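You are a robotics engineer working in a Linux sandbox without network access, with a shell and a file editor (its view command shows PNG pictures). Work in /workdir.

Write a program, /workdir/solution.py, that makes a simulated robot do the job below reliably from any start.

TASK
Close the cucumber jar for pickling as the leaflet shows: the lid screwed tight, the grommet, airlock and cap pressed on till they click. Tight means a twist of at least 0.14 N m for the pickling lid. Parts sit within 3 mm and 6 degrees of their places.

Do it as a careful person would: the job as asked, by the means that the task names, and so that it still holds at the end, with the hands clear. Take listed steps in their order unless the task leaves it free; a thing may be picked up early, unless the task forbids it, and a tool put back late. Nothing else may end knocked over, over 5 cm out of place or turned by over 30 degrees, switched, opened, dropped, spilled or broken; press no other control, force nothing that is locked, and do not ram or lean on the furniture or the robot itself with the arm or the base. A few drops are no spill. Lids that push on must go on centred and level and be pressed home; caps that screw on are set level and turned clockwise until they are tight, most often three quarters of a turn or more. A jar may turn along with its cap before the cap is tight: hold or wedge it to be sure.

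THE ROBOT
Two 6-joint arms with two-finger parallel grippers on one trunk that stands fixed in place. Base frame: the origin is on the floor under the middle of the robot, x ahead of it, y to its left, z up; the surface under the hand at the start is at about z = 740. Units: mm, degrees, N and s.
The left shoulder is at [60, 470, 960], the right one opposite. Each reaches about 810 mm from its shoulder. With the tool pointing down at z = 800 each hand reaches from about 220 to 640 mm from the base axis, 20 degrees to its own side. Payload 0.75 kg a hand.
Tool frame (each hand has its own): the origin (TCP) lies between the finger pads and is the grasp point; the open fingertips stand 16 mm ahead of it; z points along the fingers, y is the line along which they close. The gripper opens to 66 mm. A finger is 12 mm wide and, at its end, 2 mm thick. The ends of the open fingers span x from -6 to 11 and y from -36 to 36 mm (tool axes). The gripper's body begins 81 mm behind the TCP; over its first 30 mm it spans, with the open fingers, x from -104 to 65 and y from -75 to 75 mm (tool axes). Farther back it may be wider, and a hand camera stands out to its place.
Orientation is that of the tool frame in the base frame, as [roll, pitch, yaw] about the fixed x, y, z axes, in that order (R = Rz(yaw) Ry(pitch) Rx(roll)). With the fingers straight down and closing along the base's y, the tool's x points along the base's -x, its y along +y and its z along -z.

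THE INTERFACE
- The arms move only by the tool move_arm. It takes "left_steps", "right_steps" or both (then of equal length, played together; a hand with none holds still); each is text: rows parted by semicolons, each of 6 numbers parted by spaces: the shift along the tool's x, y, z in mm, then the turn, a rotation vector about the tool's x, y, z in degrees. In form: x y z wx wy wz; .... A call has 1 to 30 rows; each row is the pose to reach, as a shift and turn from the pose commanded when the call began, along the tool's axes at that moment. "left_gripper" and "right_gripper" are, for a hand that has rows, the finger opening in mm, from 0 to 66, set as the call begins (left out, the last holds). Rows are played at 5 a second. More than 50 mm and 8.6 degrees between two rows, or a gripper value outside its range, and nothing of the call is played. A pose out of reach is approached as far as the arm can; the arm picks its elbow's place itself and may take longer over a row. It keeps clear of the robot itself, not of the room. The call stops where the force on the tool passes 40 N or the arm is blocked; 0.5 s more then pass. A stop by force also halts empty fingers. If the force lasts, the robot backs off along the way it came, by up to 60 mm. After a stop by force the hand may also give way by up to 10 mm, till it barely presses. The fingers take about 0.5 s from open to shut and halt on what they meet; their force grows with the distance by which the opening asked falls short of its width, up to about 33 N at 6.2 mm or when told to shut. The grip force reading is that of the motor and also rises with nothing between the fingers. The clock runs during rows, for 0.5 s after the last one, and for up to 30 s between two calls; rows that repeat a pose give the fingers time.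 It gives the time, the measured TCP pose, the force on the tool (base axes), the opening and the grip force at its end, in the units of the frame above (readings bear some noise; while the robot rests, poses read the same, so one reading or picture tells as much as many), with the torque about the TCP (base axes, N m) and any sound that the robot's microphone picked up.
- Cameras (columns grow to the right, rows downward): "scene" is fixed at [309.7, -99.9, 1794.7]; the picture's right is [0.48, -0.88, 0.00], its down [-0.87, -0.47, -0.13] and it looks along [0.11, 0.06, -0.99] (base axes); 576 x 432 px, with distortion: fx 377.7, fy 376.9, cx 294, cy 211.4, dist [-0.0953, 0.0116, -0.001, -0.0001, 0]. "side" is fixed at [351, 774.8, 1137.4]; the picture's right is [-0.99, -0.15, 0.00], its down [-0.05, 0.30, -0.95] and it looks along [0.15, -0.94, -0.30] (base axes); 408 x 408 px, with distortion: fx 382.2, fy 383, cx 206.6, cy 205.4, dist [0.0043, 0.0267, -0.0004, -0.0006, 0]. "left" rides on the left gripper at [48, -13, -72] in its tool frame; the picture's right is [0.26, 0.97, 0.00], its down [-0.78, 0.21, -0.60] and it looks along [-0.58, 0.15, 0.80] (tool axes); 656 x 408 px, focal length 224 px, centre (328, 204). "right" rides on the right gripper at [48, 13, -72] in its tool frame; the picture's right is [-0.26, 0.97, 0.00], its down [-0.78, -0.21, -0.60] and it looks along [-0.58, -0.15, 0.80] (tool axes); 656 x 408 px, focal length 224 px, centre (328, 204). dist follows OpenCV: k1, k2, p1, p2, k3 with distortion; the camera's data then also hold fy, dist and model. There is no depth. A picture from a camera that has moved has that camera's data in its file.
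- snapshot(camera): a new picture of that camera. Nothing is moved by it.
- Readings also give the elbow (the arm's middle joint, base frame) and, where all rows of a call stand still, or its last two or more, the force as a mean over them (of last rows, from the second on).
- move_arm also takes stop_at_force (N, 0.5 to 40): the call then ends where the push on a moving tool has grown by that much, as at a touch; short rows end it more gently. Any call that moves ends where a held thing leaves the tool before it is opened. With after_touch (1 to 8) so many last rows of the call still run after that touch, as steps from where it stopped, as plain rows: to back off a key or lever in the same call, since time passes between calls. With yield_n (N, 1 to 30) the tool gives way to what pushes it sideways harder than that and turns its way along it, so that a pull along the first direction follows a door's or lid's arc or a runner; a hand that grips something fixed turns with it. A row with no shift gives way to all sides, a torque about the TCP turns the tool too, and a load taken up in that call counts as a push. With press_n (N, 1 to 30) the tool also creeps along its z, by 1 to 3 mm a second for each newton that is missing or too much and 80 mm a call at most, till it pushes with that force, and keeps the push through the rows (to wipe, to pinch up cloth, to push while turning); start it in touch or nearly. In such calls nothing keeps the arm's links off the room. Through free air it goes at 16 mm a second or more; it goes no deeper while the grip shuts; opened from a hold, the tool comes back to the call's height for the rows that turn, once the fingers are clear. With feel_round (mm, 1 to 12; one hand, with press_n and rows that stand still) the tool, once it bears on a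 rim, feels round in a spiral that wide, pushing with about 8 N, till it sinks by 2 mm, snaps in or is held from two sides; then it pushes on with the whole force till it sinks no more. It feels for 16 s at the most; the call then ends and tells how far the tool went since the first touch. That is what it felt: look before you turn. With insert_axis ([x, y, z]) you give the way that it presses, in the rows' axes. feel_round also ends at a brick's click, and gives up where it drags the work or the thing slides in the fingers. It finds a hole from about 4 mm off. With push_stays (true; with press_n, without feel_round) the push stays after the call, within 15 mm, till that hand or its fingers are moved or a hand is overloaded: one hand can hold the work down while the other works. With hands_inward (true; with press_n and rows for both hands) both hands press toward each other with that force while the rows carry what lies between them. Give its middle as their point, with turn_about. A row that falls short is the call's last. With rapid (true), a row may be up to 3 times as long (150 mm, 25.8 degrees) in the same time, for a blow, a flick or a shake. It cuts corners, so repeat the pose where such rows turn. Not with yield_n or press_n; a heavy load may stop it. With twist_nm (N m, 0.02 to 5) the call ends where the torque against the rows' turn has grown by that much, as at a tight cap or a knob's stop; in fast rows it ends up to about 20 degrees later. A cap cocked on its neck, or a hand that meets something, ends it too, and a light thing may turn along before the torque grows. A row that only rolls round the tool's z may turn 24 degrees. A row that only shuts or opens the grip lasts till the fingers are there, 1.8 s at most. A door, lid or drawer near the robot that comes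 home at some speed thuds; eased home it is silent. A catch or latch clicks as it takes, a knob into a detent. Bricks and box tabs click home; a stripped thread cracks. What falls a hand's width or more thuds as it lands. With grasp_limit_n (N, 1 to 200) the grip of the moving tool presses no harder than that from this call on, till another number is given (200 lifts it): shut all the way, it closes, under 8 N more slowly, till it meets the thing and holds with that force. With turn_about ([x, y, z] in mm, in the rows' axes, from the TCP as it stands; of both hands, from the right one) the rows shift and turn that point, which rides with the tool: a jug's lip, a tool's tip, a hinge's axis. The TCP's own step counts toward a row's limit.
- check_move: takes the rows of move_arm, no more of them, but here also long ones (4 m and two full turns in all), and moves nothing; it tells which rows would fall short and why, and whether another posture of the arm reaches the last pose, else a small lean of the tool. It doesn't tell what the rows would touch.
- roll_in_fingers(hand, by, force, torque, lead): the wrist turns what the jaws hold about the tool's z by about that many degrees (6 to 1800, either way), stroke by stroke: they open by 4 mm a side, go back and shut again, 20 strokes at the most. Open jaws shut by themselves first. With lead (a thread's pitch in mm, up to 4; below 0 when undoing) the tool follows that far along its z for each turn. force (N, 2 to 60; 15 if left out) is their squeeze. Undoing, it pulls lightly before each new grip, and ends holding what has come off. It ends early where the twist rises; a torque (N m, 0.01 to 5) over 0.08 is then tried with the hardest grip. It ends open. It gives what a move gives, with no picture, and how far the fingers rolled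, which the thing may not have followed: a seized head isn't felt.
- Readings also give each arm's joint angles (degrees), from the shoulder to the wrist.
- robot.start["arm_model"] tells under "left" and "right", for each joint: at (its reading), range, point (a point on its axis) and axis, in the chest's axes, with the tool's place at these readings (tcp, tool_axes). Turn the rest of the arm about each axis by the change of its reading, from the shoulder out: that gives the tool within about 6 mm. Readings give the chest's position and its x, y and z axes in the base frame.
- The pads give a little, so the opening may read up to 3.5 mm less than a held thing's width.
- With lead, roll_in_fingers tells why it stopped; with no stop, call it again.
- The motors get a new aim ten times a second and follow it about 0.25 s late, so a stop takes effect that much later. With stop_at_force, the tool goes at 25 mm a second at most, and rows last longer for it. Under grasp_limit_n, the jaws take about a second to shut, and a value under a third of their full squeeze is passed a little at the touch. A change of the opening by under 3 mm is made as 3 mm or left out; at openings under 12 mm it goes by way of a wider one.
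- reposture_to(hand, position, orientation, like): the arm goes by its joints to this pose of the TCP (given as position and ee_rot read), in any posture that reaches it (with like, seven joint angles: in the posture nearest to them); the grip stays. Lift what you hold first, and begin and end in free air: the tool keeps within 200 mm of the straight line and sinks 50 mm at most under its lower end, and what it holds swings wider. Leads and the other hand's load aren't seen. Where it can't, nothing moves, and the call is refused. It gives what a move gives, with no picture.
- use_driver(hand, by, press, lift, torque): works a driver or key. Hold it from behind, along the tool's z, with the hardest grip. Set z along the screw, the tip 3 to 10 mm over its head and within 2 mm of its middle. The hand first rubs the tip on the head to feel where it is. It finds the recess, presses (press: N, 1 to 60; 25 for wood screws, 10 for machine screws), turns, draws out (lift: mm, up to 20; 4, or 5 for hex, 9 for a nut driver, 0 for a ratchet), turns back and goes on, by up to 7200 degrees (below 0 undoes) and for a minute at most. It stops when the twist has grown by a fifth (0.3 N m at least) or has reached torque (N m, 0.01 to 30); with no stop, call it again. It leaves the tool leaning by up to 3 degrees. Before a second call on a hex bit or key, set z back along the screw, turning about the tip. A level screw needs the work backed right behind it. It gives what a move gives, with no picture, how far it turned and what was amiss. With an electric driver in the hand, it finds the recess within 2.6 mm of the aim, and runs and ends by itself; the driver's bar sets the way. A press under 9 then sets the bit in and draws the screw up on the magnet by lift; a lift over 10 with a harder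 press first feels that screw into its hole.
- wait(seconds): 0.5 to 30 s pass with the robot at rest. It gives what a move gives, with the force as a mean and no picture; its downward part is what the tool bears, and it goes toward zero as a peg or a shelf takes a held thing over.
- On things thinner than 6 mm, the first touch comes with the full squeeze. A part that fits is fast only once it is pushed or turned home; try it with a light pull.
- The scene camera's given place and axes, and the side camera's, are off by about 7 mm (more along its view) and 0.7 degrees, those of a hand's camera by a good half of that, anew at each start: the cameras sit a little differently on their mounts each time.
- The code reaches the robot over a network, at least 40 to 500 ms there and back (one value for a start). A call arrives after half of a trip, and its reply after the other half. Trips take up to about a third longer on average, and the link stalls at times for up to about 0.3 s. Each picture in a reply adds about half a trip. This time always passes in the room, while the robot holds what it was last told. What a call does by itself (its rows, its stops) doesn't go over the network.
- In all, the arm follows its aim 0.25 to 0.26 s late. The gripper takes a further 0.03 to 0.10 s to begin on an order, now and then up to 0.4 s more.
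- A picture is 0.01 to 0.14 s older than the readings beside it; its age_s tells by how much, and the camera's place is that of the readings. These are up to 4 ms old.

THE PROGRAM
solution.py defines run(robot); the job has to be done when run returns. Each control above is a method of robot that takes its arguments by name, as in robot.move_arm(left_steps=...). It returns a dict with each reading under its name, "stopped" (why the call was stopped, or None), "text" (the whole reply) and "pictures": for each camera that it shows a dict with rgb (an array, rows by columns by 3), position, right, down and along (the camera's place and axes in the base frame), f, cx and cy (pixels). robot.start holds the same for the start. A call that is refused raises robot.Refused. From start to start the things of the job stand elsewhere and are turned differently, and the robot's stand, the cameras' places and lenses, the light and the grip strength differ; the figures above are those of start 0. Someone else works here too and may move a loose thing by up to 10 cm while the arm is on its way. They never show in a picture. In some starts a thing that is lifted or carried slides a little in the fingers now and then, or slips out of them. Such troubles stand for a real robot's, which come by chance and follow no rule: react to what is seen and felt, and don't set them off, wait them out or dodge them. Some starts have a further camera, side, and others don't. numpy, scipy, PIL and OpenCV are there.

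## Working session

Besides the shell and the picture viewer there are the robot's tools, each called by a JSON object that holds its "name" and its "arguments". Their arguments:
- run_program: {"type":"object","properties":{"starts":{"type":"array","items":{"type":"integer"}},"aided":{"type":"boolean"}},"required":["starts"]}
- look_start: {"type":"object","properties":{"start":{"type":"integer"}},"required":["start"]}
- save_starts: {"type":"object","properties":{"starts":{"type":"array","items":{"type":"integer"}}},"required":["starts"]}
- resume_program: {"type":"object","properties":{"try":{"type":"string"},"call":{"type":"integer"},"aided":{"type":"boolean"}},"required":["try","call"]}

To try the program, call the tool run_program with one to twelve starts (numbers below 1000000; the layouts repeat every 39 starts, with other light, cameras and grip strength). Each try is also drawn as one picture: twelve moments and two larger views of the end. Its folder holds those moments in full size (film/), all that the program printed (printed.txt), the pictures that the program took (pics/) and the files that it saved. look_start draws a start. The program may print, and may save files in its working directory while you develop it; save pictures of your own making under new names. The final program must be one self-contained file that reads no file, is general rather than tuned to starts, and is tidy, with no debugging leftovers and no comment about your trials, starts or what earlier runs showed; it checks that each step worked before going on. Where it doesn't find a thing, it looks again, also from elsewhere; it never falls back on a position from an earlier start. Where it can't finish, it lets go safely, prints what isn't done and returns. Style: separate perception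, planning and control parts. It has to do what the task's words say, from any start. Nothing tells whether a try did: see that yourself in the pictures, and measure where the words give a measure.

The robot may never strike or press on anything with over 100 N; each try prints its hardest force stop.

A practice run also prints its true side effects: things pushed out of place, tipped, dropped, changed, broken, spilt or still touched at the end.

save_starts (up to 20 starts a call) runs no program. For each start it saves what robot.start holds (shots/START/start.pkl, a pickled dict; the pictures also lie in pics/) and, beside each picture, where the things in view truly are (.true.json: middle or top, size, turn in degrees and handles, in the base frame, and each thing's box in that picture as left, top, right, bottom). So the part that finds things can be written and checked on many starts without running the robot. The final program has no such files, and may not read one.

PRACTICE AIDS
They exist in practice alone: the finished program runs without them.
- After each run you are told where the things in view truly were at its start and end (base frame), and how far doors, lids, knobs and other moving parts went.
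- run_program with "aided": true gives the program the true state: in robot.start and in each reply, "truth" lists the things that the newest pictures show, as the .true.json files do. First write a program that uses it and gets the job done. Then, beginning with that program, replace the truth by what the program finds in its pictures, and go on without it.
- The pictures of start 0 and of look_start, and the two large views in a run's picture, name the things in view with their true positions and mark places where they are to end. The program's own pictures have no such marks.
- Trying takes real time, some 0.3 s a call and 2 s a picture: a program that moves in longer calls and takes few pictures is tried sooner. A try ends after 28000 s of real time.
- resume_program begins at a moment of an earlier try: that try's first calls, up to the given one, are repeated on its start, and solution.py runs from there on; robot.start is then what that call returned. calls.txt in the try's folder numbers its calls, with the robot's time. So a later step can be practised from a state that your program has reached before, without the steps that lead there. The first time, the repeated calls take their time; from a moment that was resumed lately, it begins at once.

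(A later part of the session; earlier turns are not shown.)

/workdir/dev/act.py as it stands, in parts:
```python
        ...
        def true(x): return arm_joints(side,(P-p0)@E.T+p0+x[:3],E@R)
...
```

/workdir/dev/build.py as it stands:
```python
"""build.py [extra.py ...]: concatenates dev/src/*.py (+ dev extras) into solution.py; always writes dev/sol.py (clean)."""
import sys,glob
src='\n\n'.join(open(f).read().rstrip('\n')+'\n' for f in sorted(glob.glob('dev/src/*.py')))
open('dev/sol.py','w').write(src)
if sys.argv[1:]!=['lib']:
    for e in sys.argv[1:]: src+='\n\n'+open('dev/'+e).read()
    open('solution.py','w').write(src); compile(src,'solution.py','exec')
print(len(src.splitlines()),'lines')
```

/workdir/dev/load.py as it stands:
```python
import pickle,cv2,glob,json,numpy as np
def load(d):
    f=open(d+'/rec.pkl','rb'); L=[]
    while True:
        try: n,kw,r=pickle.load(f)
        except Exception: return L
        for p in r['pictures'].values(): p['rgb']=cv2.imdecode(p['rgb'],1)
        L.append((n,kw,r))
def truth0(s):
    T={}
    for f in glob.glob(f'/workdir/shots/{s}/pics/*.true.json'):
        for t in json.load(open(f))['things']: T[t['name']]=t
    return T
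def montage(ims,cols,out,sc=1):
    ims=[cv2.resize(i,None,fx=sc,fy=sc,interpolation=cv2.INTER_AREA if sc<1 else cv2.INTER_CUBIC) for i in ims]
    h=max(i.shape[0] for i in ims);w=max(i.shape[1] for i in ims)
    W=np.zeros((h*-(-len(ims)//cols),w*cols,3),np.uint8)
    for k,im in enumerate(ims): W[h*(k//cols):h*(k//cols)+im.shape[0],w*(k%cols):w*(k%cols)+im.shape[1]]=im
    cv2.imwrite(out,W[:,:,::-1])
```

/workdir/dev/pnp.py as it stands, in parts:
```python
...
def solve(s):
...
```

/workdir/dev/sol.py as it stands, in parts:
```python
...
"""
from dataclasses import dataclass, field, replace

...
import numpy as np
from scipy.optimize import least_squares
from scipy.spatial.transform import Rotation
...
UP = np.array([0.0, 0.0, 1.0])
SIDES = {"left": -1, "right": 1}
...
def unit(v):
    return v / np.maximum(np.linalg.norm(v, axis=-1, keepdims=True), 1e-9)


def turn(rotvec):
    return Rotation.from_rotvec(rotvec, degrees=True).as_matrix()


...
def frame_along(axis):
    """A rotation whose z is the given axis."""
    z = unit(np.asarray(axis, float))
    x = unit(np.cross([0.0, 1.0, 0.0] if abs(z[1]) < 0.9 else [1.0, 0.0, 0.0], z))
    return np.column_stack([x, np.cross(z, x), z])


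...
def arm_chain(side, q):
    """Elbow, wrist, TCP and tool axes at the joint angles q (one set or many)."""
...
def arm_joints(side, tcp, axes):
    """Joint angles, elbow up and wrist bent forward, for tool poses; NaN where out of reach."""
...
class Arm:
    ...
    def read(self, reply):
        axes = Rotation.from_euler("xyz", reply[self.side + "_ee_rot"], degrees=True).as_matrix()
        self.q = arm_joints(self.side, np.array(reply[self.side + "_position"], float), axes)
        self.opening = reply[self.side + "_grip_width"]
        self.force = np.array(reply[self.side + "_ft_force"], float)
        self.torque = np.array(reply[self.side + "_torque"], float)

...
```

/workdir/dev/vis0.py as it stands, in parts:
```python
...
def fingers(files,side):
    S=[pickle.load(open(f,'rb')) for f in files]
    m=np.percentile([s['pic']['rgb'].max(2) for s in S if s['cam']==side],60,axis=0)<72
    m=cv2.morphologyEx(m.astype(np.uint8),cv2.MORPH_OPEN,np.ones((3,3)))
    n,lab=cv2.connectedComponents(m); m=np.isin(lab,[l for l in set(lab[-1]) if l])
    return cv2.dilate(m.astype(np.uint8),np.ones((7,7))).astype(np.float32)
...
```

View /workdir/v/a.png

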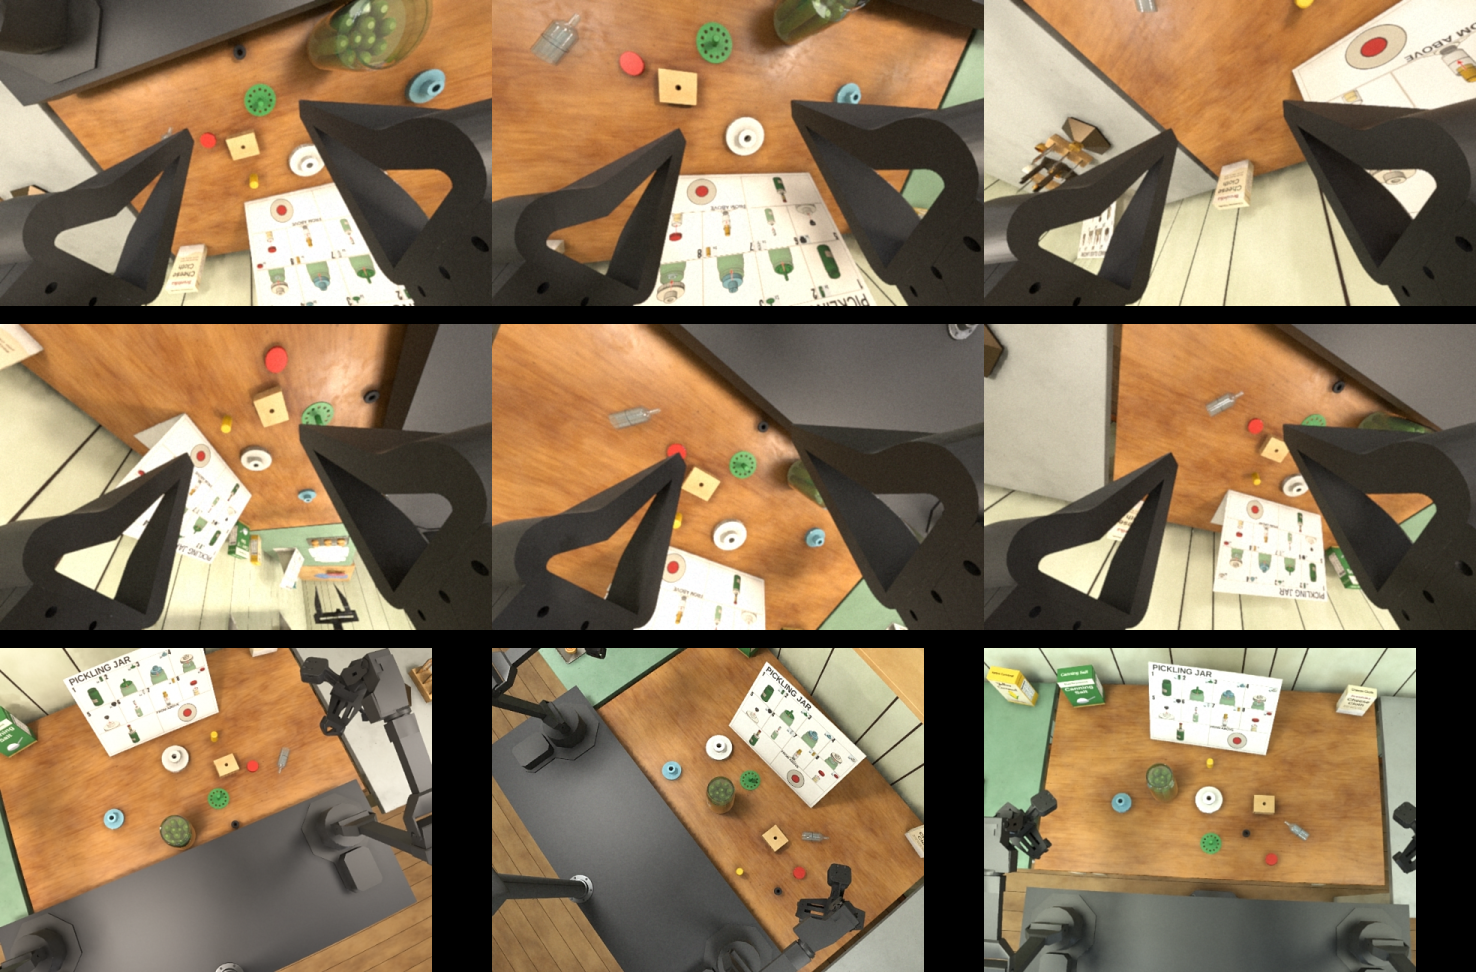

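```bash
cd /workdir; cat > dev/col2.py <<'E'
import sys; sys.path.insert(0,'dev')
from load import *
np.set_printoptions(precision=2,suppress=True,linewidth=150)
def tone(rgb):
    l=np.log(cv2.GaussianBlur(rgb.astype(np.float32),(0,0),.6)+12); return np.dstack([l[...,0]-l[...,1],l[...,2]-l[...,1],l[...,1]])
D={};W=[]
for s in range(39):
    st=pickle.load(open(f'shots/{s}/start.pkl','rb'))
    for cam in('scene','left','right'):
        t=tone(st['pictures'][cam]['rgb']); m=(t[...,0]>.15)&(t[...,0]<.7)&(t[...,1]<-.25)&(t[...,1]>-.85)
        w=np.median(t[m],0); W.append(w); D.setdefault('wood',[]).append((t[m]-w)[::200]); t=t-w
        for th in json.load(open(f'shots/{s}/pics/000_{cam}.true.json'))['things']:
            if 'box' not in th: continue
            x0,y0,x1,y1=th['box']
            if cam!='scene' and (y1>140 or y0<2): continue
            yy,xx=np.mgrid[:t.shape[0],:t.shape[1]]; r=np.hypot((xx+.5-(x0+x1)/2)/max(x1-x0,1),(yy+.5-(y0+y1)/2)/max(y1-y0,1))*2
            p=t[r<(.4 if th['name']=='airlock' else .65)]
            if len(p)>3: D.setdefault(th['name'],[]).append(p[np.random.randint(len(p),size=60)])
print(np.mean(W,0),np.std(W,0))
im=np.full((600,1400,3),255,np.uint8); C={'wood':(20,70,140),'cucumber jar':(0,130,130),'pickle press':(0,200,0),'pickling weight':(255,120,0),'airlock float':(0,220,255),'pickling lid':(170,170,170),'grommet':(0,0,0),'airlock':(255,0,255),'airlock cap':(0,0,255),'airlock block':(130,190,230)}
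for n,c in C.items():
    p=np.vstack(D[n]); print(n.ljust(16),len(D[n]),np.median(p,0),np.percentile(p,10,0),np.percentile(p,90,0))
    for a in p[np.random.randint(len(p),size=1500)]:
        cv2.circle(im,(int(400+a[0]*280),int(350-a[1]*280)),1,c,-1); cv2.circle(im,(int(1050+a[1]*280),int(250-a[2]*200)),1,c,-1)
cv2.imwrite('v/a.png',im)
E
python3 dev/col2.py
```

```text
[ 0.32 -0.47  4.84] [0.03 0.04 0.11]
wood             117 [ 0.  0. -0.] [-0.08 -0.08 -0.25] [0.05 0.12 0.19]
cucumber jar     51 [-0.38  0.11 -0.14] [-0.44 -0.01 -0.29] [-0.26  0.21  0.04]
pickle press     62 [-0.84 -0.04  0.09] [-0.95 -0.13 -0.18] [-0.6   0.06  0.26]
pickling weight  63 [-0.6   0.5   0.24] [-0.65  0.44 -0.34] [-0.49  0.53  0.49]
airlock float    58 [-0.13 -0.64  0.43] [-0.25 -1.05 -0.03] [-0.04 -0.32  0.61]
pickling lid     57 [-0.31  0.39  0.54] [-0.33  0.33 -0.02] [-0.28  0.45  0.69]
grommet          64 [-0.27  0.41 -0.89] [-0.33  0.3  -1.59] [-0.19  0.46 -0.61]
airlock          64 [-0.32  0.39  0.15] [-0.36  0.28 -0.07] [-0.21  0.44  0.32]
airlock cap      58 [ 0.66  0.32 -0.41] [ 0.28  0.26 -0.56] [ 0.73  0.38 -0.03]
airlock block    56 [-0.15  0.09  0.44] [-0.24  0.02 -0.19] [-0.1   0.15  0.53]
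```

View /workdir/v/a.png

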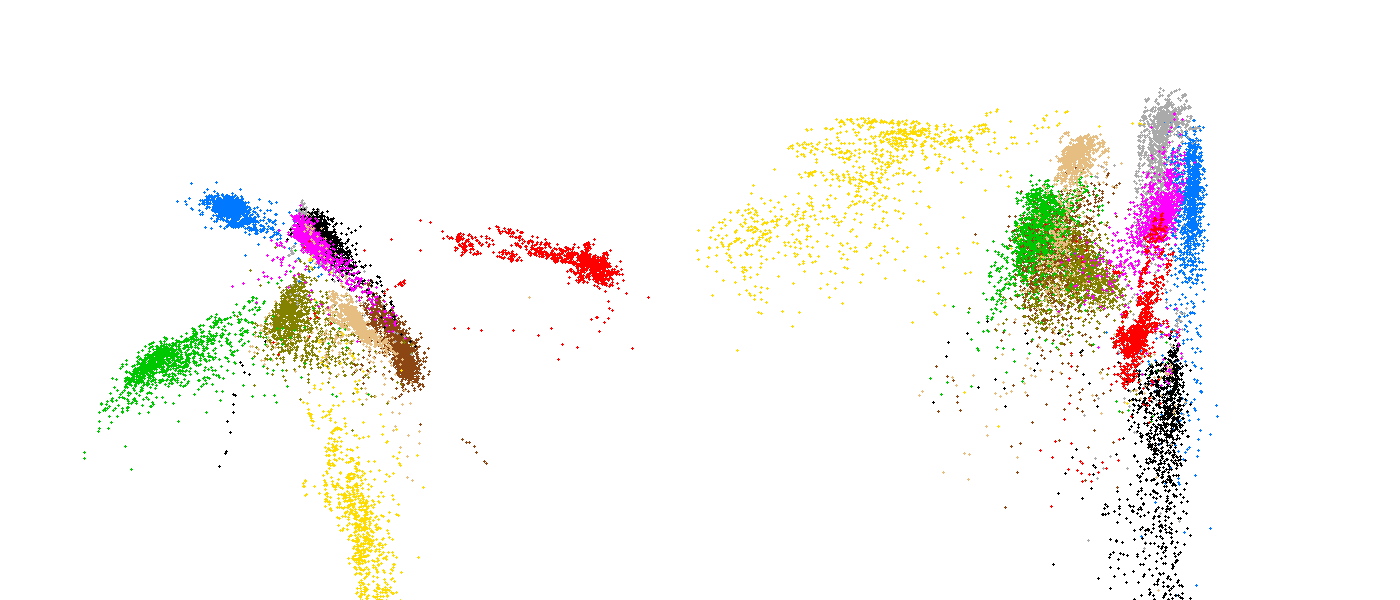

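```bash
cd /workdir; cat > dev/src/15_parts.py <<'E'
TABLE_Z = 740.0


@dataclass(frozen=True)
class Shape:
    """A round part: its section as (radius, height) corners, and the range of its colour.

    The colour is given against the table's wood, as lowest and highest values of
    log(red / green), log(blue / green) and log(green). A see-through part lists the circles
    that show on it as rings.
    """
    name: str
    profile: tuple
    colour: tuple
    rings: tuple = ()

    @property
    def radius(self):
        return max(r for r, _ in self.profile)

    @property
    def height(self):
        return max(z for _, z in self.profile)


WOOD_COLOUR = ((-0.15, -0.2, -1.0), (0.15, 0.24, 0.5))
WHITE_COLOUR = ((-0.42, 0.26, 0.25), (-0.2, 0.55, 1.2))
JAR = Shape("jar", ((0, 0), (47, 0), (47, 122), (40, 145), (40, 165), (0, 165)),
            ((-0.55, -0.25, -0.9), (-0.22, 0.24, 0.25)), rings=((39.5, 165),))
PRESS = Shape("press", ((0, 0), (36, 0), (36, 3), (6.7, 3), (6.7, 36), (5, 38.5), (0, 38.5)),
              ((-1.4, -0.45, -1.0), (-0.58, 0.22, 0.7)))
WEIGHT = Shape("weight", ((7.3, 0), (34, 0), (34, 13.3), (14.7, 13.3), (14.7, 33.7), (7.3, 33.7)),
               ((-0.9, 0.35, -0.8), (-0.45, 0.7, 0.9)))
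LID = Shape("lid", ((8.1, 0), (46.4, 0), (46.4, 17.2), (20.5, 17.2), (20.5, 35.5), (8.1, 35.5)),
            ((-0.42, 0.26, 0.1), (-0.2, 0.55, 1.2)))
GROMMET = Shape("grommet", ((5.3, 0), (7.5, 0), (7.5, 8.5), (12.9, 8.5), (12.9, 16.3), (5.3, 16.3)),
                ((-0.45, 0.2, -2.6), (-0.05, 0.65, -0.6)))
AIRLOCK = Shape("airlock", ((0, 0), (5.2, 0), (5.2, 16), (17, 27), (17, 92), (0, 92)),
                ((-0.42, 0.22, -0.4), (-0.15, 0.52, 0.42)), rings=((17, 92), (17, 59)))
FLOAT = Shape("float", ((0, 0), (11.3, 0), (11.3, 41), (0, 41)),
              ((-0.4, -1.8, -0.7), (0.1, -0.32, 1.0)))
CAP = Shape("cap", ((0, 0), (19.5, 0), (19.5, 11.6), (0, 11.6)),
            ((0.22, 0.1, -1.3), (1.3, 0.6, 0.6)))
BLOCK = Shape("block", ((0, 0), (35, 0), (35, 28), (0, 28)),
              ((-0.27, -0.03, 0.3), (-0.08, 0.2, 0.9)))
PARTS = (PRESS, WEIGHT, LID, GROMMET, AIRLOCK, FLOAT, CAP)


@dataclass(frozen=True)
class Thing:
    """A part in a pose: the middle of its underside and the direction of its axis."""
    shape: Shape
    foot: np.ndarray
    axis: np.ndarray = field(default_factory=UP.copy)

    def at(self, height):
        return self.foot + height * self.axis

    @property
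    def middle(self):
        return self.at(self.shape.height / 2)

    def moved(self, shift):
        return replace(self, foot=self.foot + shift)

    def carried(self, place, axes):
        """This thing, given in a frame with that place and those axes, in the outer frame."""
        return Thing(self.shape, place + axes @ self.foot, axes @ self.axis)

    def seen_from(self, place, axes):
        return self.carried(-place @ axes, axes.T)

    def points(self, radius, height, angle):
        local = np.stack(np.broadcast_arrays(radius * np.cos(angle), radius * np.sin(angle),
                                             height), axis=-1)
        return self.foot + local @ frame_along(self.axis).T

    def hull(self, count=12):
        """Points round each corner of the section."""
        radius, height = np.array(self.shape.profile, float).T[:, :, None]
        return self.points(radius, height, np.linspace(0, 2 * np.pi, count, endpoint=False))


def resting(shape, xy, axis=UP):
    """The part on the table, its middle over xy."""
    thing = Thing(shape, -axis * shape.height / 2, axis)
    return thing.moved(np.r_[xy[0], xy[1], TABLE_Z - thing.hull(72)[..., 2].min()])
E
cat > dev/src/20_perception.py <<'E'
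# =============================================================================================
# Perception: pictures, outlines and the calibration of the arms
# =============================================================================================

# Edges of a finger in the tool frame, y counted outward from its pad, and a hull round it.
FINGER_EDGES = np.array([[16.02, 16.65, -20.0], [7.99, 0.66, 18.51], [-2.04, 0.26, 17.51],
                         [-23.34, 5.92, -45.0]])
FINGER_HULL = np.vstack([FINGER_EDGES, [[18, 20, -24], [20, 34, -28], [22, 44, -45], [22, 6, -50],
                                        [-24, 6, -75], [0, 60, -60]]])
TABLE_GRID = np.stack(np.meshgrid(np.arange(160.0, 780, 4), np.arange(-620.0, 540, 4), [0.0]),
                      axis=-1).reshape(-1, 3)


def gauss_newton(errors, start, mean, stiffness, scale, rounds=2):
    """Robust least squares with a Gaussian prior; errors(x) has one row per measurement."""
    x = np.array(start, float)
    for _ in range(rounds):
        error = errors(x)
        slope = np.stack([errors(x + 1e-3 * step) - error for step in np.eye(len(x))], -1) * 1e3
        weight = 1 / np.sqrt(1 + np.sum(error**2, axis=1, keepdims=True) / scale**2)
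        slope = (slope * weight[..., None]).reshape(-1, len(x))
        information = slope.T @ slope
        x -= np.linalg.solve(information + stiffness,
                             slope.T @ (error * weight).ravel() + stiffness @ (x - mean))
    return x, information


def hand_camera(side):
    """The nominal place and axes of a hand's camera in its tool frame."""
    s = SIDES[side]
    along = unit(np.array([-0.5767, -0.1528 * s, 0.8025]))
    down = unit(np.cross(along, [-0.256 * s, 0.9667, 0.0]))
    return np.array([48.2, 12.8 * s, -72.1]), np.column_stack([np.cross(down, along), down, along])


def both_fingers(points, opening):
    points = points + [0.0, opening / 2, 0.0]
    return np.stack([points, points * [1, -1, 1]])


def sample(image, pixels):
    grid = pixels.reshape(-1, pixels.shape[-2], 2).astype(np.float32)
    parts = [cv2.remap(image, part, None, cv2.INTER_LINEAR, borderMode=cv2.BORDER_CONSTANT)
             for part in np.array_split(grid, len(grid) // 30000 + 1)]
    return np.concatenate(parts).reshape(pixels.shape[:-1] + image.shape[2:])


class View:
    """A picture and where it was taken from; Rig.aim puts in the calibrated pose."""

    def __init__(self, camera, picture, opening=None):
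        self.camera, self.opening = camera, opening
        self.image = cv2.GaussianBlur(picture["rgb"].astype(np.float32), (0, 0), 0.6)
        given = np.column_stack([picture["right"], picture["down"], picture["along"]])
        self.given_axes = self.axes = Rotation.from_matrix(given).as_matrix()
        self.given_place = self.place = np.array(picture["position"], float)
        self.given_focal = self.focal = np.array([picture["f"], picture.get("fy", picture["f"])])
        self.centre = np.array([picture["cx"], picture["cy"]]) - 0.5
        self.distortion = picture.get("dist")
        self.wood, self.free, self.cache = None, None, {}
        if camera in SIDES:
            place, axes = hand_camera(camera)
            tool = self.given_axes @ axes.T
            self.q = arm_joints(camera, self.given_place - tool @ place, tool)

    def project(self, points):
        local = (points - self.place) @ self.axes
        flat = np.clip(local[..., :2] / np.maximum(local[..., 2:], 1.0), -20, 20)
        if self.distortion is not None:
            squared = np.minimum(np.sum(flat**2, axis=-1, keepdims=True), 1.5)
            flat = flat * (1 + self.distortion[0] * squared + self.distortion[1] * squared**2)
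        return flat * self.focal + self.centre

    def pixel_size(self, point):
        return max((point - self.place) @ self.axes[:, 2], 20.0) / self.focal[0]

    def tones(self):
        red, green, blue = cv2.split(np.log(self.image + 12))
        return np.dstack([red - green, blue - green, green])

    def likeness(self, colour):
        """For each pixel, how well it fits a range of colour, from 0 to 1."""
        if colour not in self.cache:
            if "tones" not in self.cache:
                self.cache["tones"] = self.tones() - self.wood
            low, high = np.float32(colour)
            tones = self.cache["tones"]
            excess = (tones - np.clip(tones, low, high)) / np.float32([0.04, 0.05, 0.12])
            self.cache[colour] = np.exp(-0.5 * np.einsum("ijk,ijk->ij", excess, excess))
        return self.cache[colour]

    def paint(self, mask, points):
        """Blanks the convex outline of some points in a mask."""
        if np.min((points - self.place) @ self.axes[:, 2]) > 1:
            hull = cv2.convexHull(np.round(self.project(points)).astype(np.int32))
            cv2.fillConvexPoly(mask, hull, 0)

    def free_of(self, things):
        """The mask of what neither the fingers nor these things hide."""
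        mask = self.free.copy()
        for thing in things:
            rings = thing.hull(24)
            for pair in zip(rings, rings[1:]):
                self.paint(mask, np.vstack(pair))
        return cv2.erode(mask, np.ones((5, 5)), borderValue=0)

    def edges(self, points, tangents, reach):
        """The edge nearest to each point, within reach pixels: its pixel, normal and strength."""
        pixels = self.project(points)
        along = unit(self.project(points + 0.5 * tangents) - pixels)
        normals = along[:, ::-1] * [1, -1]
        offsets = np.arange(-reach - 1, reach + 1.01, 0.5)
        line = pixels[:, None] + normals[:, None] * offsets[:, None]
        colours = sum(sample(self.image, line + k * along[:, None]) for k in (-1, 0, 1)) / 3
        slope = np.linalg.norm(colours[:, 2:] - colours[:, :-2], axis=2)
        before, here, after, offsets = slope[:, :-2], slope[:, 1:-1], slope[:, 2:], offsets[2:-2]
        peaks = (here >= before) & (here >= after) & (here > 3)
        best = np.argmax(peaks * here * np.exp(-0.5 * (offsets / reach)**2), axis=1)
        before, here, after = (a[np.arange(len(best)), best] for a in (before, here, after))
        finer = np.clip(0.25 * (before - after) / np.minimum(before - 2 * here + after, -1e-6), -.3, .3)
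        found = pixels + normals * (offsets[best] + finer)[:, None]
        return found, normals, peaks.any(axis=1) * np.minimum(here / 15, 1)


def wood_tone(views):
    """The table's colour as one camera shows it; other colours are judged against it."""
    tones = np.vstack([view.tones()[::4, ::4].reshape(-1, 3) for view in views])
    woody = (np.abs(tones[:, 0] - 0.4) < 0.26) & (np.abs(tones[:, 1] + 0.55) < 0.3)
    return np.median(tones[woody], axis=0)


def outline(thing, eye, spacing):
    """Points and tangents of the edges that show from the eye, and which of them are contours."""
    shape = thing.shape
    local = (eye - thing.foot) @ frame_along(thing.axis)
    distance, facing = np.hypot(local[0], local[1]), np.arctan2(local[1], local[0])
    corners = np.array(shape.profile, float)
    runs = np.roll(corners, -1, axis=0) - corners
    normals = unit(runs[:, ::-1] * [1, -1])
    rows = []

    def circle(radius):
        return np.linspace(0, 2 * np.pi, int(np.clip(2 * np.pi * radius / spacing, 16, 90)), False)

    for i, (radius, height) in enumerate(corners):
        if radius > 0 and not shape.rings:
            angle = circle(radius)
            first, second = (n[0] * (distance * np.cos(angle) - radius) + n[1] * (local[2] - height)
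                             > 0 for n in (normals[i - 1], normals[i]))
            shows = first | second if runs[i] @ normals[i - 1] < 0 else first & second
            rows += [(radius, height, a, 0, 0, c) for a, c in zip(angle[shows], (first ^ second)[shows])]
        if normals[i, 0] > 0.3:
            cosine = (radius - normals[i, 1] / normals[i, 0] * (local[2] - height)) / max(distance, 1e-6)
            count = int(min(np.linalg.norm(runs[i]) / spacing, 30)) if abs(cosine) < 1 else 0
            rows += [(*(corners[i] + runs[i] * (k + 0.5) / count), sign * np.arccos(cosine), *runs[i], 1)
                     for k in range(count) for sign in (-1, 1)]
    for radius, height in shape.rings:
        rows += [(radius, height, a, 0, 0, 1) for a in circle(radius)]
    radius, height, angle, outward, upward, contour = np.array(rows, float).T
    angle = angle + facing
    points = thing.points(radius, height, angle)
    onward = thing.points(radius + 1e-3 * outward, height + 1e-3 * upward,
                          angle + 1e-3 * ((outward == 0) & (upward == 0)))
    shows = np.ones(len(points), bool) if shape.rings else ~hides(thing, points, eye)
    return points[shows], unit(onward - points)[shows], contour[shows] > 0


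def hides(thing, points, eye):
    """Whether the thing itself lies between each of its points and the eye."""
    shape = thing.shape
    section = np.zeros((int(shape.height * 4) + 9, int(shape.radius * 4) + 9), np.float32)
    cv2.fillPoly(section, [np.round(np.array(shape.profile) * 4 + [0, 4]).astype(np.int32)], 1)
    steps = np.arange(1, np.hypot(shape.height, 2 * shape.radius), 1.2)[:, None]
    rays = (points - thing.foot)[:, None] + unit(eye - points)[:, None] * steps
    height = rays @ thing.axis
    radius = np.sqrt(np.maximum(np.sum(rays**2, axis=-1) - height**2, 0))
    inside = sample(cv2.erode(section, np.ones((3, 3))), np.stack([radius, height + 1], -1) * 4)
    return inside.max(axis=1) > 0.5


def skin(thing):
    """Points spread evenly just inside the part's surface."""
    corners = np.array(thing.shape.profile, float)
    area = np.linalg.norm(np.diff(corners, axis=0), axis=1) * (corners[1:, 0] + corners[:-1, 0])
    share = np.r_[0, np.cumsum(area + 1e-6)] / area.sum()
    where = (np.arange(40) + 0.5) / 40
    radius, height = (np.interp(where, share, column) for column in corners.T)
    return thing.points(0.85 * radius, height, 2.4 * np.arange(40))


def surround(thing):
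    """A level ring of points a little outside the part."""
    hull = thing.hull().reshape(-1, 3) - thing.middle
    angle = np.linspace(0, 2 * np.pi, 20, endpoint=False)
    ways = np.column_stack([np.cos(angle), np.sin(angle), 0 * angle])
    support = hull[np.argmax(hull @ ways.T, axis=0)] * [1, 1, 0]
    return thing.middle + support + ways * (7 + 0.3 * np.ptp(hull[:, 2]))


def table_scores(view, thing, shifts):
    """How well the part, shifted over the table, fits the colours of a view; NaN where unseen."""
    def mean(points, *colours):
        pixels = view.project(points + shifts[:, None])
        free = sample(view.free, pixels)
        total = np.where(free.mean(axis=1) > 0.6, free.sum(axis=1), np.nan)
        return [np.sum(free * sample(view.likeness(c), pixels), axis=1) / total for c in colours]

    inside, = mean(skin(thing), thing.shape.colour)
    alike, wood = mean(surround(thing), thing.shape.colour, WOOD_COLOUR)
    return inside * np.minimum(wood / 0.45, 1) - 0.5 * alike


def search_table(views, shape, axes=(UP,), taken=()):
    """The part's best pose on the table by its colour in the views, and the mean score there."""
    start = resting(shape, (0, 0), axes[0])
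    hopeful = np.zeros(len(TABLE_GRID), bool)
    for view in views:
        pixels = view.project(start.middle + TABLE_GRID)[:, None]
        width = int(shape.radius / view.pixel_size(np.array([400, 0, TABLE_Z]))) // 2 * 2 + 3
        patches = cv2.blur(view.likeness(shape.colour) * view.free, (min(width, 31),) * 2)
        near_wood = cv2.blur(view.likeness(WOOD_COLOUR), (min(4 * width, 99),) * 2) > 0.15
        hopeful |= sample(patches * near_wood, pixels)[:, 0] > 0.3
    for other in taken:
        hopeful &= np.linalg.norm((TABLE_GRID - other.middle)[:, :2], axis=1) > other.shape.radius
    shifts = TABLE_GRID[hopeful]
    best = (None, 0.0)
    for axis in axes if len(shifts) else ():
        thing = resting(shape, (0, 0), axis)
        scores = np.array([table_scores(view, thing, shifts) for view in views])
        scores = np.nansum(scores, axis=0) / (np.isfinite(scores).sum(axis=0) + 0.1 * len(views))
        if scores.max() > best[1]:
            best = (thing.moved(shifts[np.argmax(scores)]), scores.max())
    return best


@dataclass(frozen=True)
class Fit:
    """A part's pose as one view shows it."""
    thing: Thing
    support: float             # share of the visible contour that lies on an edge
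    visible: float             # share of the contour that is in sight
    colour: float              # share of the visible body that has the part's colour
    information: np.ndarray    # of the middle's place, from the edges alone

    @property
    def good(self):
        return self.support > 0.55 and self.visible > 0.3 and self.colour > 0.3


def displaced(points, middle, moves):
    """Points shifted and turned about a middle, by one move (mm, degrees) or each of many."""
    turns = np.swapaxes(turn(moves[..., 3:]), -1, -2)
    return middle + moves[..., None, :3] + (points - middle) @ turns


def fit_outline(view, guess, spread, cover=()):
    """Fits a part's outline to a view; each row of spread is one likely error of the guess."""
    free = view.free_of(cover)
    pixel = view.pixel_size(guess.middle)
    colour = view.likeness(guess.shape.colour)

    def posed(x):
        move = x @ spread
        foot, tip = displaced(np.array([guess.foot, guess.at(1.0)]), guess.middle, move)
        return Thing(guess.shape, foot, tip - foot)

    def in_sight(points):
        return sample(free, view.project(points)[None])[0] > 0.9

    x, narrowing, random = np.zeros(len(spread)), 1.3, np.random.default_rng(0)
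    doubt = np.linalg.norm(spread[:, :3]) / pixel
    for reach in (12, 6, 3, 1.5):
        if reach > max(doubt, 3):
            continue
        thing = posed(x)
        points, tangents, contour = outline(thing, view.place, max(4 * pixel, 2))
        points, tangents = points[contour], tangents[contour]
        steps = random.normal(size=(300, len(x))) * np.linspace(0, narrowing, 300)[:, None]**0.5 * narrowing**0.5
        pixels = view.project(displaced(points, thing.middle, steps @ spread))
        across = reach * unit(view.project(points + tangents) - view.project(points))[:, ::-1] * [1, -1]
        contrast = np.linalg.norm(sample(view.image, pixels + across) - sample(view.image, pixels - across), axis=-1)
        border = np.abs(sample(colour, pixels + across) - sample(colour, pixels - across))
        body = view.project(displaced(skin(thing), thing.middle, steps @ spread))
        seen, body_seen = sample(free, pixels), sample(free, body)
        score = (np.sum(seen * (np.minimum(contrast / 50, 1) + border), axis=1) / (seen.sum(axis=1) + 5)
                 + np.sum(body_seen * sample(colour, body), axis=1) / (body_seen.sum(axis=1) + 5)
                 - 0.01 * np.sum((x + steps)**2, axis=1))
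        x, narrowing = x + steps[np.argsort(score)[-4:]].mean(axis=0), min(narrowing / 2, 1.5 * reach / doubt)

    for reach in (3, 2, 1.5):
        thing = posed(x)
        points, tangents, contour = outline(thing, view.place, 2.5 * pixel)
        sight = in_sight(points)
        found, normals, strength = view.edges(points, tangents, reach)
        weight = sight * strength * np.where(contour, 1, 0.5)
        weight *= 3 / np.sqrt(max(weight.sum() / 25, 1))

        def errors(move):
            miss = view.project(displaced(points, thing.middle, move)) - found
            return (weight * np.sum(miss * normals, axis=1))[:, None]

        step, _ = gauss_newton(lambda d: errors(d @ spread), 0 * x, -x, np.eye(len(x)), 0.3 * reach * weight.max() + 1e-6)
        x = x + step
    _, information = gauss_newton(errors, step @ spread, 0, np.eye(6), 0.5 * weight.max() + 1e-6, 1)
    close = np.abs(errors(step @ spread)[:, 0]) < 0.9 * weight
    body = view.project(skin(posed(x)))[None]
    return Fit(posed(x), np.sum(close * contour * np.minimum(2 * strength, 1)) / max(np.sum(sight & contour), 8),
               np.mean(sight[contour]), np.sum(sample(colour * free, body)) / max(np.sum(sample(free, body)), 3),
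               information[:3, :3])


def spread_of(level=0.0, height=0.0, lean=0.0, heading=0.0):
    """Likely errors of a pose in the room, in mm and degrees."""
    rows = np.diag([level, level, height, lean, lean, heading]).astype(float)
    return rows[rows.any(axis=1)]


@dataclass
class Sighting:
    """Where a camera saw a landmark, in the camera's own frame."""
    view: View
    landmark: int
    point: np.ndarray
    root: np.ndarray           # turns an error of the point into units of its scatter


class Rig:
    """What is known of the errors of the arms and cameras, refined by every sighting.

    Each camera has 16 values: 6 joint offsets, the shift of its arm's base, the shift and turn
    on its mount, and the error of its focal length in percent.
    """
    HAND_DOUBT = np.array([0.8, 0.35, 0.35, 2.5, 2.5, 2.5, 6, 6, 4, 3.3, 3.3, 3.3, .3, .3, .3, .4])
    FIXED_DOUBT = np.array([1e-3] * 9 + [9, 9, 9, 0.7, 0.7, 0.7, 0.5])

    def __init__(self):
        doubts = {"left": self.HAND_DOUBT, "right": self.HAND_DOUBT, "scene": self.FIXED_DOUBT}
        self.values = {camera: np.zeros(16) for camera in doubts}
        self.priors = {camera: (np.zeros(16), np.diag(doubt**-2.0)) for camera, doubt in doubts.items()}
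        self.wood, self.landmarks, self.sightings = {}, [], []

    def chain(self, side, q):
        """The true elbow, wrist, TCP and tool axes at these readings."""
        *points, axes = arm_chain(side, q + self.values[side][:6])
        return *(point + self.values[side][6:9] for point in points), axes

    def tool(self, side, q):
        return self.chain(side, q)[2:]

    def joints(self, side, tcp, axes):
        """The readings at which the tool truly has this pose."""
        return arm_joints(side, tcp - self.values[side][6:9], axes) - self.values[side][:6]

    def mount(self, side, values=None):
        values = self.values[side] if values is None else values
        place, axes = hand_camera(side)
        return place + values[9:12], turn(values[12:15]) @ axes

    def camera_poses(self, views, values):
        camera = views[0].camera
        if camera not in SIDES:
            return (np.array([view.given_place for view in views]) + values[9:12],
                    turn(values[12:15]) @ np.array([view.given_axes for view in views]))
        _, _, tcp, tool = arm_chain(camera, np.array([view.q for view in views]) + values[:6])
        place, axes = self.mount(camera, values)
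        return tcp + values[6:9] + tool @ place, tool @ axes

    def aim(self, view):
        """Gives a view its calibrated pose, its reference colour and the mask of the fingers."""
        values = self.values[view.camera]
        (view.place,), (view.axes,) = self.camera_poses([view], values)
        view.focal = view.given_focal * (1 + values[15] / 100)
        view.wood = self.wood[view.camera]
        view.free = np.ones(view.image.shape[:2], np.float32)
        if view.camera in SIDES:
            tcp, axes = self.tool(view.camera, view.q)
            for hull in both_fingers(FINGER_HULL, view.opening):
                view.paint(view.free, tcp + hull @ axes.T)
        return view

    def learn_mount(self, views):
        """Finds how a hand's camera sits on its mount from the edges of the open fingers."""
        side, view = views[0].camera, copy(views[0])
        view.image = np.mean([v.image for v in views], axis=0)
        runs = np.diff(FINGER_EDGES, axis=0)
        picks = [(i, t) for i, line in enumerate(((.1, .93, 20), (.25, .75, 8), (.06, .9, 26)))
                 for t in np.linspace(*line)]
        points = both_fingers(np.array([FINGER_EDGES[i] + t * runs[i] for i, t in picks]), view.opening)
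        tangents = both_fingers(unit(runs[[i for i, _ in picks]]), 0)
        points, tangents = points.reshape(-1, 3), tangents.reshape(-1, 3)

        def pixels(values):
            view.place, view.axes = self.mount(side, values)
            view.focal = view.given_focal * (1 + values[15] / 100)
            return view.project(points)

        values = np.zeros(16)
        outward = unit(pixels(values) - view.project(points + tangents))[:, ::-1] * [-1, 1]
        outward *= np.repeat([2.5, -2.5], len(picks))[:, None]
        shifts = np.stack(np.meshgrid(*[np.arange(-11.0, 12)] * 2, np.arange(-10.5, 11, 1.5)), -1).reshape(-1, 1, 3)
        light, trial = np.log(view.image.max(axis=2) + 20), view.project(points - shifts)
        steps = sample(light, trial + outward) - sample(light, trial - outward)
        values[9:12] = shifts[np.argmax(np.abs(steps.mean(axis=1))), 0]
        mean, stiffness = self.priors[side]
        for reach in (5, 3, 2, 2):
            pixels(values)
            found, normals, strength = view.edges(points, tangents, reach)
            values, information = gauss_newton(
                lambda x: (1.5 * strength * np.sum((pixels(x) - found) * normals, axis=1))[:, None],
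                values, mean, stiffness, reach / 3)
        self.values[side], self.priors[side] = values, (values, stiffness + information)

    def add_landmark(self, point):
        self.landmarks.append(np.array(point, float))
        return len(self.landmarks) - 1

    def add_sighting(self, view, landmark, thing, information=None):
        ray = thing.middle - view.place
        pixel = view.pixel_size(thing.middle)
        along = np.outer(unit(ray), unit(ray))
        depth = 0.5 + 0.4 * pixel * np.linalg.norm(ray) / thing.shape.radius
        if information is None:
            scatter = (2 + pixel)**2 * np.eye(3) + (0.2 * np.linalg.norm(ray))**2 * along
        else:
            scatter = np.linalg.inv(information + 1e-4 * np.eye(3)) + (0.2 + 0.2 * pixel)**2 * np.eye(3) + depth**2 * along
        root = np.linalg.cholesky(np.linalg.inv(view.axes.T @ scatter @ view.axes)).T
        point = ray @ view.axes * np.r_[view.focal / view.given_focal, 1]
        self.sightings.append(Sighting(view, landmark, point, root))

    def adjust(self, scales=(2.5,)):
        """Refits the errors and the landmarks to all sightings; returns each one's misfit."""
        cameras = list(self.values)
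        groups = [[s for s in self.sightings if s.view.camera == camera] for camera in cameras]
        heights = np.array(self.landmarks)[:, 2]
        size = 16 * len(cameras)

        def errors(x):
            marks, rows = np.column_stack([x[size:].reshape(-1, 2), heights]), []
            for group, values in zip(groups, x[:size].reshape(-1, 16)):
                if group:
                    places, axes = self.camera_poses([s.view for s in group], values)
                    local = np.einsum("ni,nij->nj", marks[[s.landmark for s in group]] - places, axes)
                    local[:, :2] *= 1 + values[15] / 100
                    rows.append(np.einsum("nij,nj->ni", [s.root for s in group], local - [s.point for s in group]))
            return np.vstack(rows)

        marks = np.array(self.landmarks)[:, :2].ravel()
        x = np.concatenate([*self.values.values(), marks])
        mean = np.concatenate([*(self.priors[camera][0] for camera in cameras), marks])
        stiffness = block_diag(*(self.priors[camera][1] for camera in cameras), 1e-4 * np.eye(len(marks)))
        for scale in scales:
            x, _ = gauss_newton(errors, x, mean, stiffness, scale)
        self.values = dict(zip(cameras, x[:size].reshape(-1, 16)))
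        self.landmarks = list(np.column_stack([x[size:].reshape(-1, 2), heights]))
        return np.linalg.norm(errors(x), axis=1)
E
python3 - <<'E'
import re
p='/workdir/dev/src/10_geometry.py'; s=open(p).read()
s=s.replace("from dataclasses import","from copy import copy\nfrom dataclasses import").replace("from scipy.optimize import least_squares","from scipy.linalg import block_diag")
open(p,'w').write(s)
E
cat > dev/t_survey.py <<'E'
import sys,time; sys.path.insert(0,'dev')
from load import *
from sol import *
np.set_printoptions(precision=1,suppress=True,linewidth=170)
NAME={'jar':'cucumber jar','press':'pickle press','weight':'pickling weight','lid':'pickling lid','grommet':'grommet','airlock':'airlock','float':'airlock float','cap':'airlock cap','block':'airlock block'}
def views_of(L): return [View(c,p,65.9 if c in SIDES else None) for n,k,r in L[1:] for c,p in r['pictures'].items()]
def draw(v,things,sc=1,mask=True):
    im=np.clip(v.image,0,255).astype(np.uint8)
    if mask: im[cv2.morphologyEx(v.free,cv2.MORPH_GRADIENT,np.ones((2,2)))>.5]=(0,255,255)
    im=cv2.resize(im,None,fx=sc,fy=sc,interpolation=cv2.INTER_CUBIC)
    for t in things:
        for u in v.project(outline(t,v.place,3*v.pixel_size(t.middle))[0]):
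            x,y=np.round((u+.5)*sc-.5).astype(int)
            if 0<=x<im.shape[1] and 0<=y<im.shape[0]: im[y:y+1+(sc>1),x:x+1+(sc>1)]=(255,0,255)
    return im
def calibrate(V,verbose=False):
    rig=Rig(); t0=time.time()
    for c in rig.values:
        own=[v for v in V if v.camera==c]; rig.wood[c]=wood_tone(own)
        if c in SIDES: rig.learn_mount(own)
    for v in V: rig.aim(v)
    t1=time.time(); marks={}
    for sh in (PRESS,WEIGHT,LID,FLOAT,CAP):
        F=[(v,*search_table([v],sh)) for v in V]
        if verbose: print(sh.name,[(round(f[2],2),*(f[1].foot[:2].astype(int).tolist() if f[1] else [])) for f in F])
        F=[f for f in F if f[2]>.45]
        marks[sh]=rig.add_landmark(np.median([f[1].middle for f in F],0))
        for v,t,_ in F: rig.add_sighting(v,marks[sh],t)
    t2=time.time(); e=rig.adjust((20,8,3)); t3=time.time()
    if verbose: print('rough',e)
    for rnd,sp in enumerate((4,1.5)):
        rig.sightings=[]
        for v in V:
            rig.aim(v)
            for sh,k in marks.items():
                t=resting(sh,rig.landmarks[k])
                if sample(v.free,v.project(t.middle)[None,None])[0,0]<.5: continue
                f=fit_outline(v,t,spread_of(sp,sp))
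                if verbose and rnd: print(v.camera[0],sh.name,'%.2f %.2f %.2f'%(f.support,f.visible,f.colour),f.thing.foot-t.foot,end=' | ')
                if f.good: rig.add_sighting(v,k,f.thing,f.information)
        e=rig.adjust()
    if verbose: print('\nfine',e)
    for v in V: rig.aim(v)
    print('times %.1f %.1f %.1f %.1f'%(t1-t0,t2-t1,t3-t2,time.time()-t3),'n',len(e),'med %.2f max %.1f'%(np.median(e),e.max()))
    return rig,marks
def align(A,B):
    a,b=A-A.mean(0),B-B.mean(0); th=np.arctan2((a[:,0]*b[:,1]-a[:,1]*b[:,0]).sum(),(a*b).sum()); R=np.array([[np.cos(th),-np.sin(th)],[np.sin(th),np.cos(th)]])
    return lambda p:(p-A.mean(0))@R.T+B.mean(0),np.degrees(th)
if __name__=='__main__':
    for s in sys.argv[1:]:
        V=views_of(load('runs/011_start'+s)); T=truth0(s); rig,marks=calibrate(V,len(sys.argv)==2)
        A=np.array([rig.landmarks[k][:2] for k in marks.values()]); B=np.array([T[NAME[sh.name]]['centre'][:2] for sh in marks]); f,th=align(A,B)
        print(s,'shift',(A-B).mean(0),'%.2f'%th,'err',(f(A)-B).ravel())
        if len(sys.argv)==2:
            for c in rig.values: print(c,rig.values[c])
            montage([draw(v,[resting(sh,rig.landmarks[k]) for sh,k in marks.items()]) for v in V[:4]],2,'v/a.png')
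E
python3 dev/build.py lib; python3 dev/t_survey.py 1
```

```text
746 lines
press [(np.float64(0.9), 332, -56), (np.float64(0.51), 348, -24), (np.float64(0.9), 332, -60), (np.float64(0.77), 384, -20), (0.0,), (0.0,), (np.float64(0.88), 336, -64), (np.float64(0.72), 384, -40), (np.float64(0.9), 336, -68), (np.float64(0.87), 388, -48), (0.0,), (0.0,), (np.float64(0.91), 344, -36)]
weight [(np.float64(0.48), 224, 488), (np.float64(0.66), 584, -152), (np.float64(0.3), 340, 472), (np.float64(0.91), 560, -152), (np.float64(0.18), 460, 480), (0.0,), (np.float64(0.83), 548, -208), (np.float64(0.88), 580, -152), (np.float64(0.88), 536, -196), (np.float64(0.91), 580, -168), (np.float64(0.51), 284, 496), (np.float64(0.89), 596, -172), (np.float64(0.9), 540, -148)]
lid [(np.float64(0.9), 428, 112), (np.float64(0.67), 648, -372), (np.float64(0.91), 444, 112), (np.float64(0.67), 680, -8), (np.float64(0.13), 456, 484), (np.float64(0.74), 672, -356), (np.float64(0.91), 448, 108), (np.float64(0.85), 508, 140), (np.float64(0.9), 436, 104), (np.float64(0.84), 500, 116), (np.float64(0.67), 772, -44), (np.float64(0.67), 676, -376), (np.float64(0.9), 444, 128)]
float [(0.0,), (np.float64(0.83), 540, -304), (0.0,), (np.float64(0.62), 516, -300), (0.0,), (np.float64(0.88), 548, -284), (np.float64(0.7), 520, -376), (np.float64(0.91), 544, -296), (np.float64(0.73), 516, -376), (0.0,), (0.0,), (np.float64(0.86), 564, -312), (np.float64(0.91), 520, -292)]
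cap [(np.float64(0.91), 280, -184), (np.float64(0.91), 324, -144), (np.float64(0.34), 276, -172), (np.float64(0.89), 320, -144), (0.0,), (np.float64(0.03), 664, -268), (np.float64(0.84), 288, -220), (np.float64(0.5), 352, -152), (0.0,), (np.float64(0.77), 336, -164), (0.0,), (0.0,), (np.float64(0.91), 300, -160)]
rough [  0.8   0.5   1.1   0.9 161.5   0.4   0.6 197.7   0.7   1.    0.5   0.5  38.1   0.4   0.8   0.6   1.4   8.3   3.    2.2   0.7   1.    0.2   0.4   0.9   0.3  99.1  56.3
 137.1   0.7   0.6 109.2   0.7   2.    0.4   0.6   0.8   0.5   0.5   3.6   0.2   0.1   0.1   0.3   0.6   0.3]
l press 0.96 0.94 0.91 [0.1 0.4 0.5] | l lid 0.84 0.66 0.98 [ 0.4 -0.2 -0.9] | l cap 0.98 1.00 1.00 [0.  0.4 0.8] | r weight 0.80 1.00 0.59 [-0.2 -0.4  0.2] | r float 0.97 1.00 0.98 [ 0.1  0.2 -0.3] | r cap 0.97 1.00 1.00 [-0.4  0.   1.1] | l press 0.98 1.00 0.95 [0.1 0.8 0.5] | l lid 0.87 1.00 0.96 [ 0.2 -0.1 -0.4] | l cap 1.00 1.00 0.18 [-0.3 -0.3 -0.6] | r press 0.93 1.00 0.84 [-0.3 -0.2  0.3] | r weight 0.79 1.00 1.00 [ 0.2  0.1 -0.1] | r float 1.00 0.51 1.00 [-0.1 -0.1 -0.3] | r cap 0.86 1.00 0.96 [-0.2  0.3 -2.1] | r float 1.00 1.00 1.00 [-0.1 -0.3  2.1] | l press 0.98 0.80 0.97 [ 0.2  0.4 -0.4] | l weight 0.93 1.00 0.93 [-0.3 -0.3  0. ] | l lid 0.78 1.00 0.99 [0.  0.1 0.1] | l float 1.00 1.00 0.80 [-0.  -0.4  0.1] | l cap 1.00 0.47 0.93 [-0.4 -0.5  0.8] | r press 0.75 1.00 0.74 [ 0.1 -0.5 -0.3] | r weight 0.86 1.00 0.96 [ 0.1  0.3 -0.1] | r lid 0.84 1.00 0.90 [ 0.2 -0.1 -0.3] | r float 0.88 1.00 1.00 [-0.   0.5 -0.7] | l press 0.98 1.00 0.95 [0.  0.3 0.4] | l weight 0.96 1.00 0.99 [ 0.1 -0.4 -0.3] | l lid 0.91 1.00 0.97 [-0.  -0.3 -0.6] | l float 1.00 1.00 0.90 [ 0.1 -0.4 -0.4] | r press 0.92 1.00 0.94 [ 0.1 -0.5  0.6] | r weight 0.87 1.00 1.00 [ 0.2  0.2 -0.1] | r lid 0.85 1.00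 0.91 [-0.1 -0.   0.2] | r cap 0.82 1.00 0.83 [ 0.5  0.4 -1.3] | r weight 0.87 1.00 0.99 [ 0.1  0.5 -0.1] | r float 0.96 1.00 0.99 [ 0.2  0.1 -0.4] | s press 0.85 1.00 1.00 [ 0.2 -0.3 -0.1] | s weight 0.82 1.00 0.99 [ 0.2 -0.1 -0.4] | s lid 0.77 1.00 0.98 [-0.  -0.  -0.1] | s float 1.00 1.00 1.00 [ 0.2  0.1 -0.2] | s cap 1.00 1.00 1.00 [-0.4  0.2  0. ] | 
fine [0.4 0.3 0.5 0.5 0.3 0.8 0.4 0.1 0.2 1.  0.1 0.1 0.4 0.3 0.6 0.2 0.6 0.8 0.3 0.2 0.3 0.6 0.6 0.3 0.3 0.6 0.2 0.2 0.2 0.6 0.5 0.2 0.6 0.1 0.  0.4 0.7]
times 0.2 0.9 0.1 0.8 n 37 med 0.35 max 1.0
1 shift [-7.7  1. ] -0.10 err [-0.3 -0.3 -0.2 -0.2 -0.  -0.   0.1 -0.   0.5  0.5]
left [ 0.7  0.   0.2 -2.8  0.4  2.6 -3.9 -2.1 -0.7 -2.8 -1.1  0.4 -0.   0.   0.1 -0. ]
right [-0.3  0.2 -0.1  1.2  2.9 -5.6  4.   0.8  2.5  1.  -3.4  3.8 -0.2  0.1  0.3 -0.1]
scene [ 0.   0.   0.   0.   0.   0.   0.   0.   0.  -0.3  3.   1.3  0.4  0.1 -0.1 -0. ]
```

```bash
cd /workdir; sed -i 's/return inside \* np.minimum(wood \/ 0.45, 1) - 0.5 \* alike/return inside * np.minimum(wood \/ 0.45, 1) - alike/' dev/src/20_perception.py; python3 - <<'E'
p='/workdir/dev/t_survey.py'; s=open(p).read()
s=s.replace("""        marks[sh]=rig.add_landmark(np.median([f[1].middle for f in F],0))
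        for v,t,_ in F: rig.add_sighting(v,marks[sh],t)""","""        M=np.array([f[1].middle for f in F]); W=np.exp(-(np.linalg.norm(M-M[:,None],axis=2)/80)**2)*[f[2]**2 for f in F]; w=W[np.argmax(W.sum(1))]
        marks[sh]=rig.add_landmark(w@M/w.sum())
        for v,t,_ in F:
            if np.linalg.norm(t.middle-w@M/w.sum())<120: rig.add_sighting(v,marks[sh],t)""")
open(p,'w').write(s)
E
python3 dev/build.py lib; python3 dev/t_survey.py 1 2 3 5 7 12 16 21; cat > dev/t_fing.py <<'E'
from t_survey import *
ims=[]
rig=Rig(); S=[pickle.load(open(f'runs/008_start0/s{i:03d}.pkl','rb')) for i in range(5)]
V=[View('left',s['pic'],s['read']['left_grip_width']) for s in S]; rig.wood['left']=wood_tone(V); rig.learn_mount(V[:1]); print(rig.values['left'])
for i in (0,2,3,4):
    v=rig.aim(V[i]); v.image=255*(v.image/255)**.6; ims.append(draw(v,[]))
montage(ims,2,'v/a.png')
E
python3 dev/t_fing.py
```

```text
746 lines
times 0.2 0.9 0.1 0.8 n 37 med 0.37 max 1.0
1 shift [-7.7  1. ] -0.10 err [-0.3 -0.3 -0.2 -0.2 -0.  -0.   0.1 -0.   0.5  0.5]
times 0.2 0.9 0.1 0.8 n 38 med 0.47 max 1.6
2 shift [-0.5 -7.1] 0.70 err [ 0.3 -0.5  0.2  0.3 -0.2 -0.2 -0.1  0.5 -0.2 -0.1]
times 0.2 0.8 0.1 0.8 n 36 med 0.49 max 1.1
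3 shift [-4.1 -0.9] -0.06 err [-0.3 -0.1  0.3 -0.3 -0.1  0.3  0.1  0.4 -0.1 -0.3]
times 0.1 0.8 0.1 0.8 n 35 med 0.59 max 1.7
5 shift [-2.5  0.7] -0.14 err [-0.2  0.1  0.2 -0.7  0.  -0.  -0.   0.3  0.   0.2]
times 0.2 0.8 0.1 0.8 n 35 med 0.66 max 1.5
7 shift [-2.1  0.1] -0.10 err [ 0.1 -0.  -0.3  0.2  0.2  0.7  0.9 -0.5 -1.  -0.3]
times 0.2 0.8 0.1 0.8 n 35 med 0.61 max 2.6
12 shift [2.9 3.2] -0.29 err [-0.6  0.  -0.1 -0.8  0.3  0.1  0.7  0.3 -0.3  0.4]
times 0.1 0.8 0.1 0.8 n 37 med 0.40 max 1.9
16 shift [-2.1  2.5] -0.25 err [-0.2  0.2 -0.2  0.5  0.5 -0.2  0.1  0.3 -0.3 -0.8]
times 0.1 0.8 0.1 0.9 n 40 med 0.52 max 1.3
21 shift [ 2.3 -2.1] 0.33 err [ 0.2 -0.2 -0.1 -0.5 -0.3  0.  -0.3 -0.1  0.4  0.8]
[ 0.   0.   0.   0.   0.   0.   0.   0.   0.  -1.1 -2.7  0.2  0.1  0.1 -0.3 -0. ]
```

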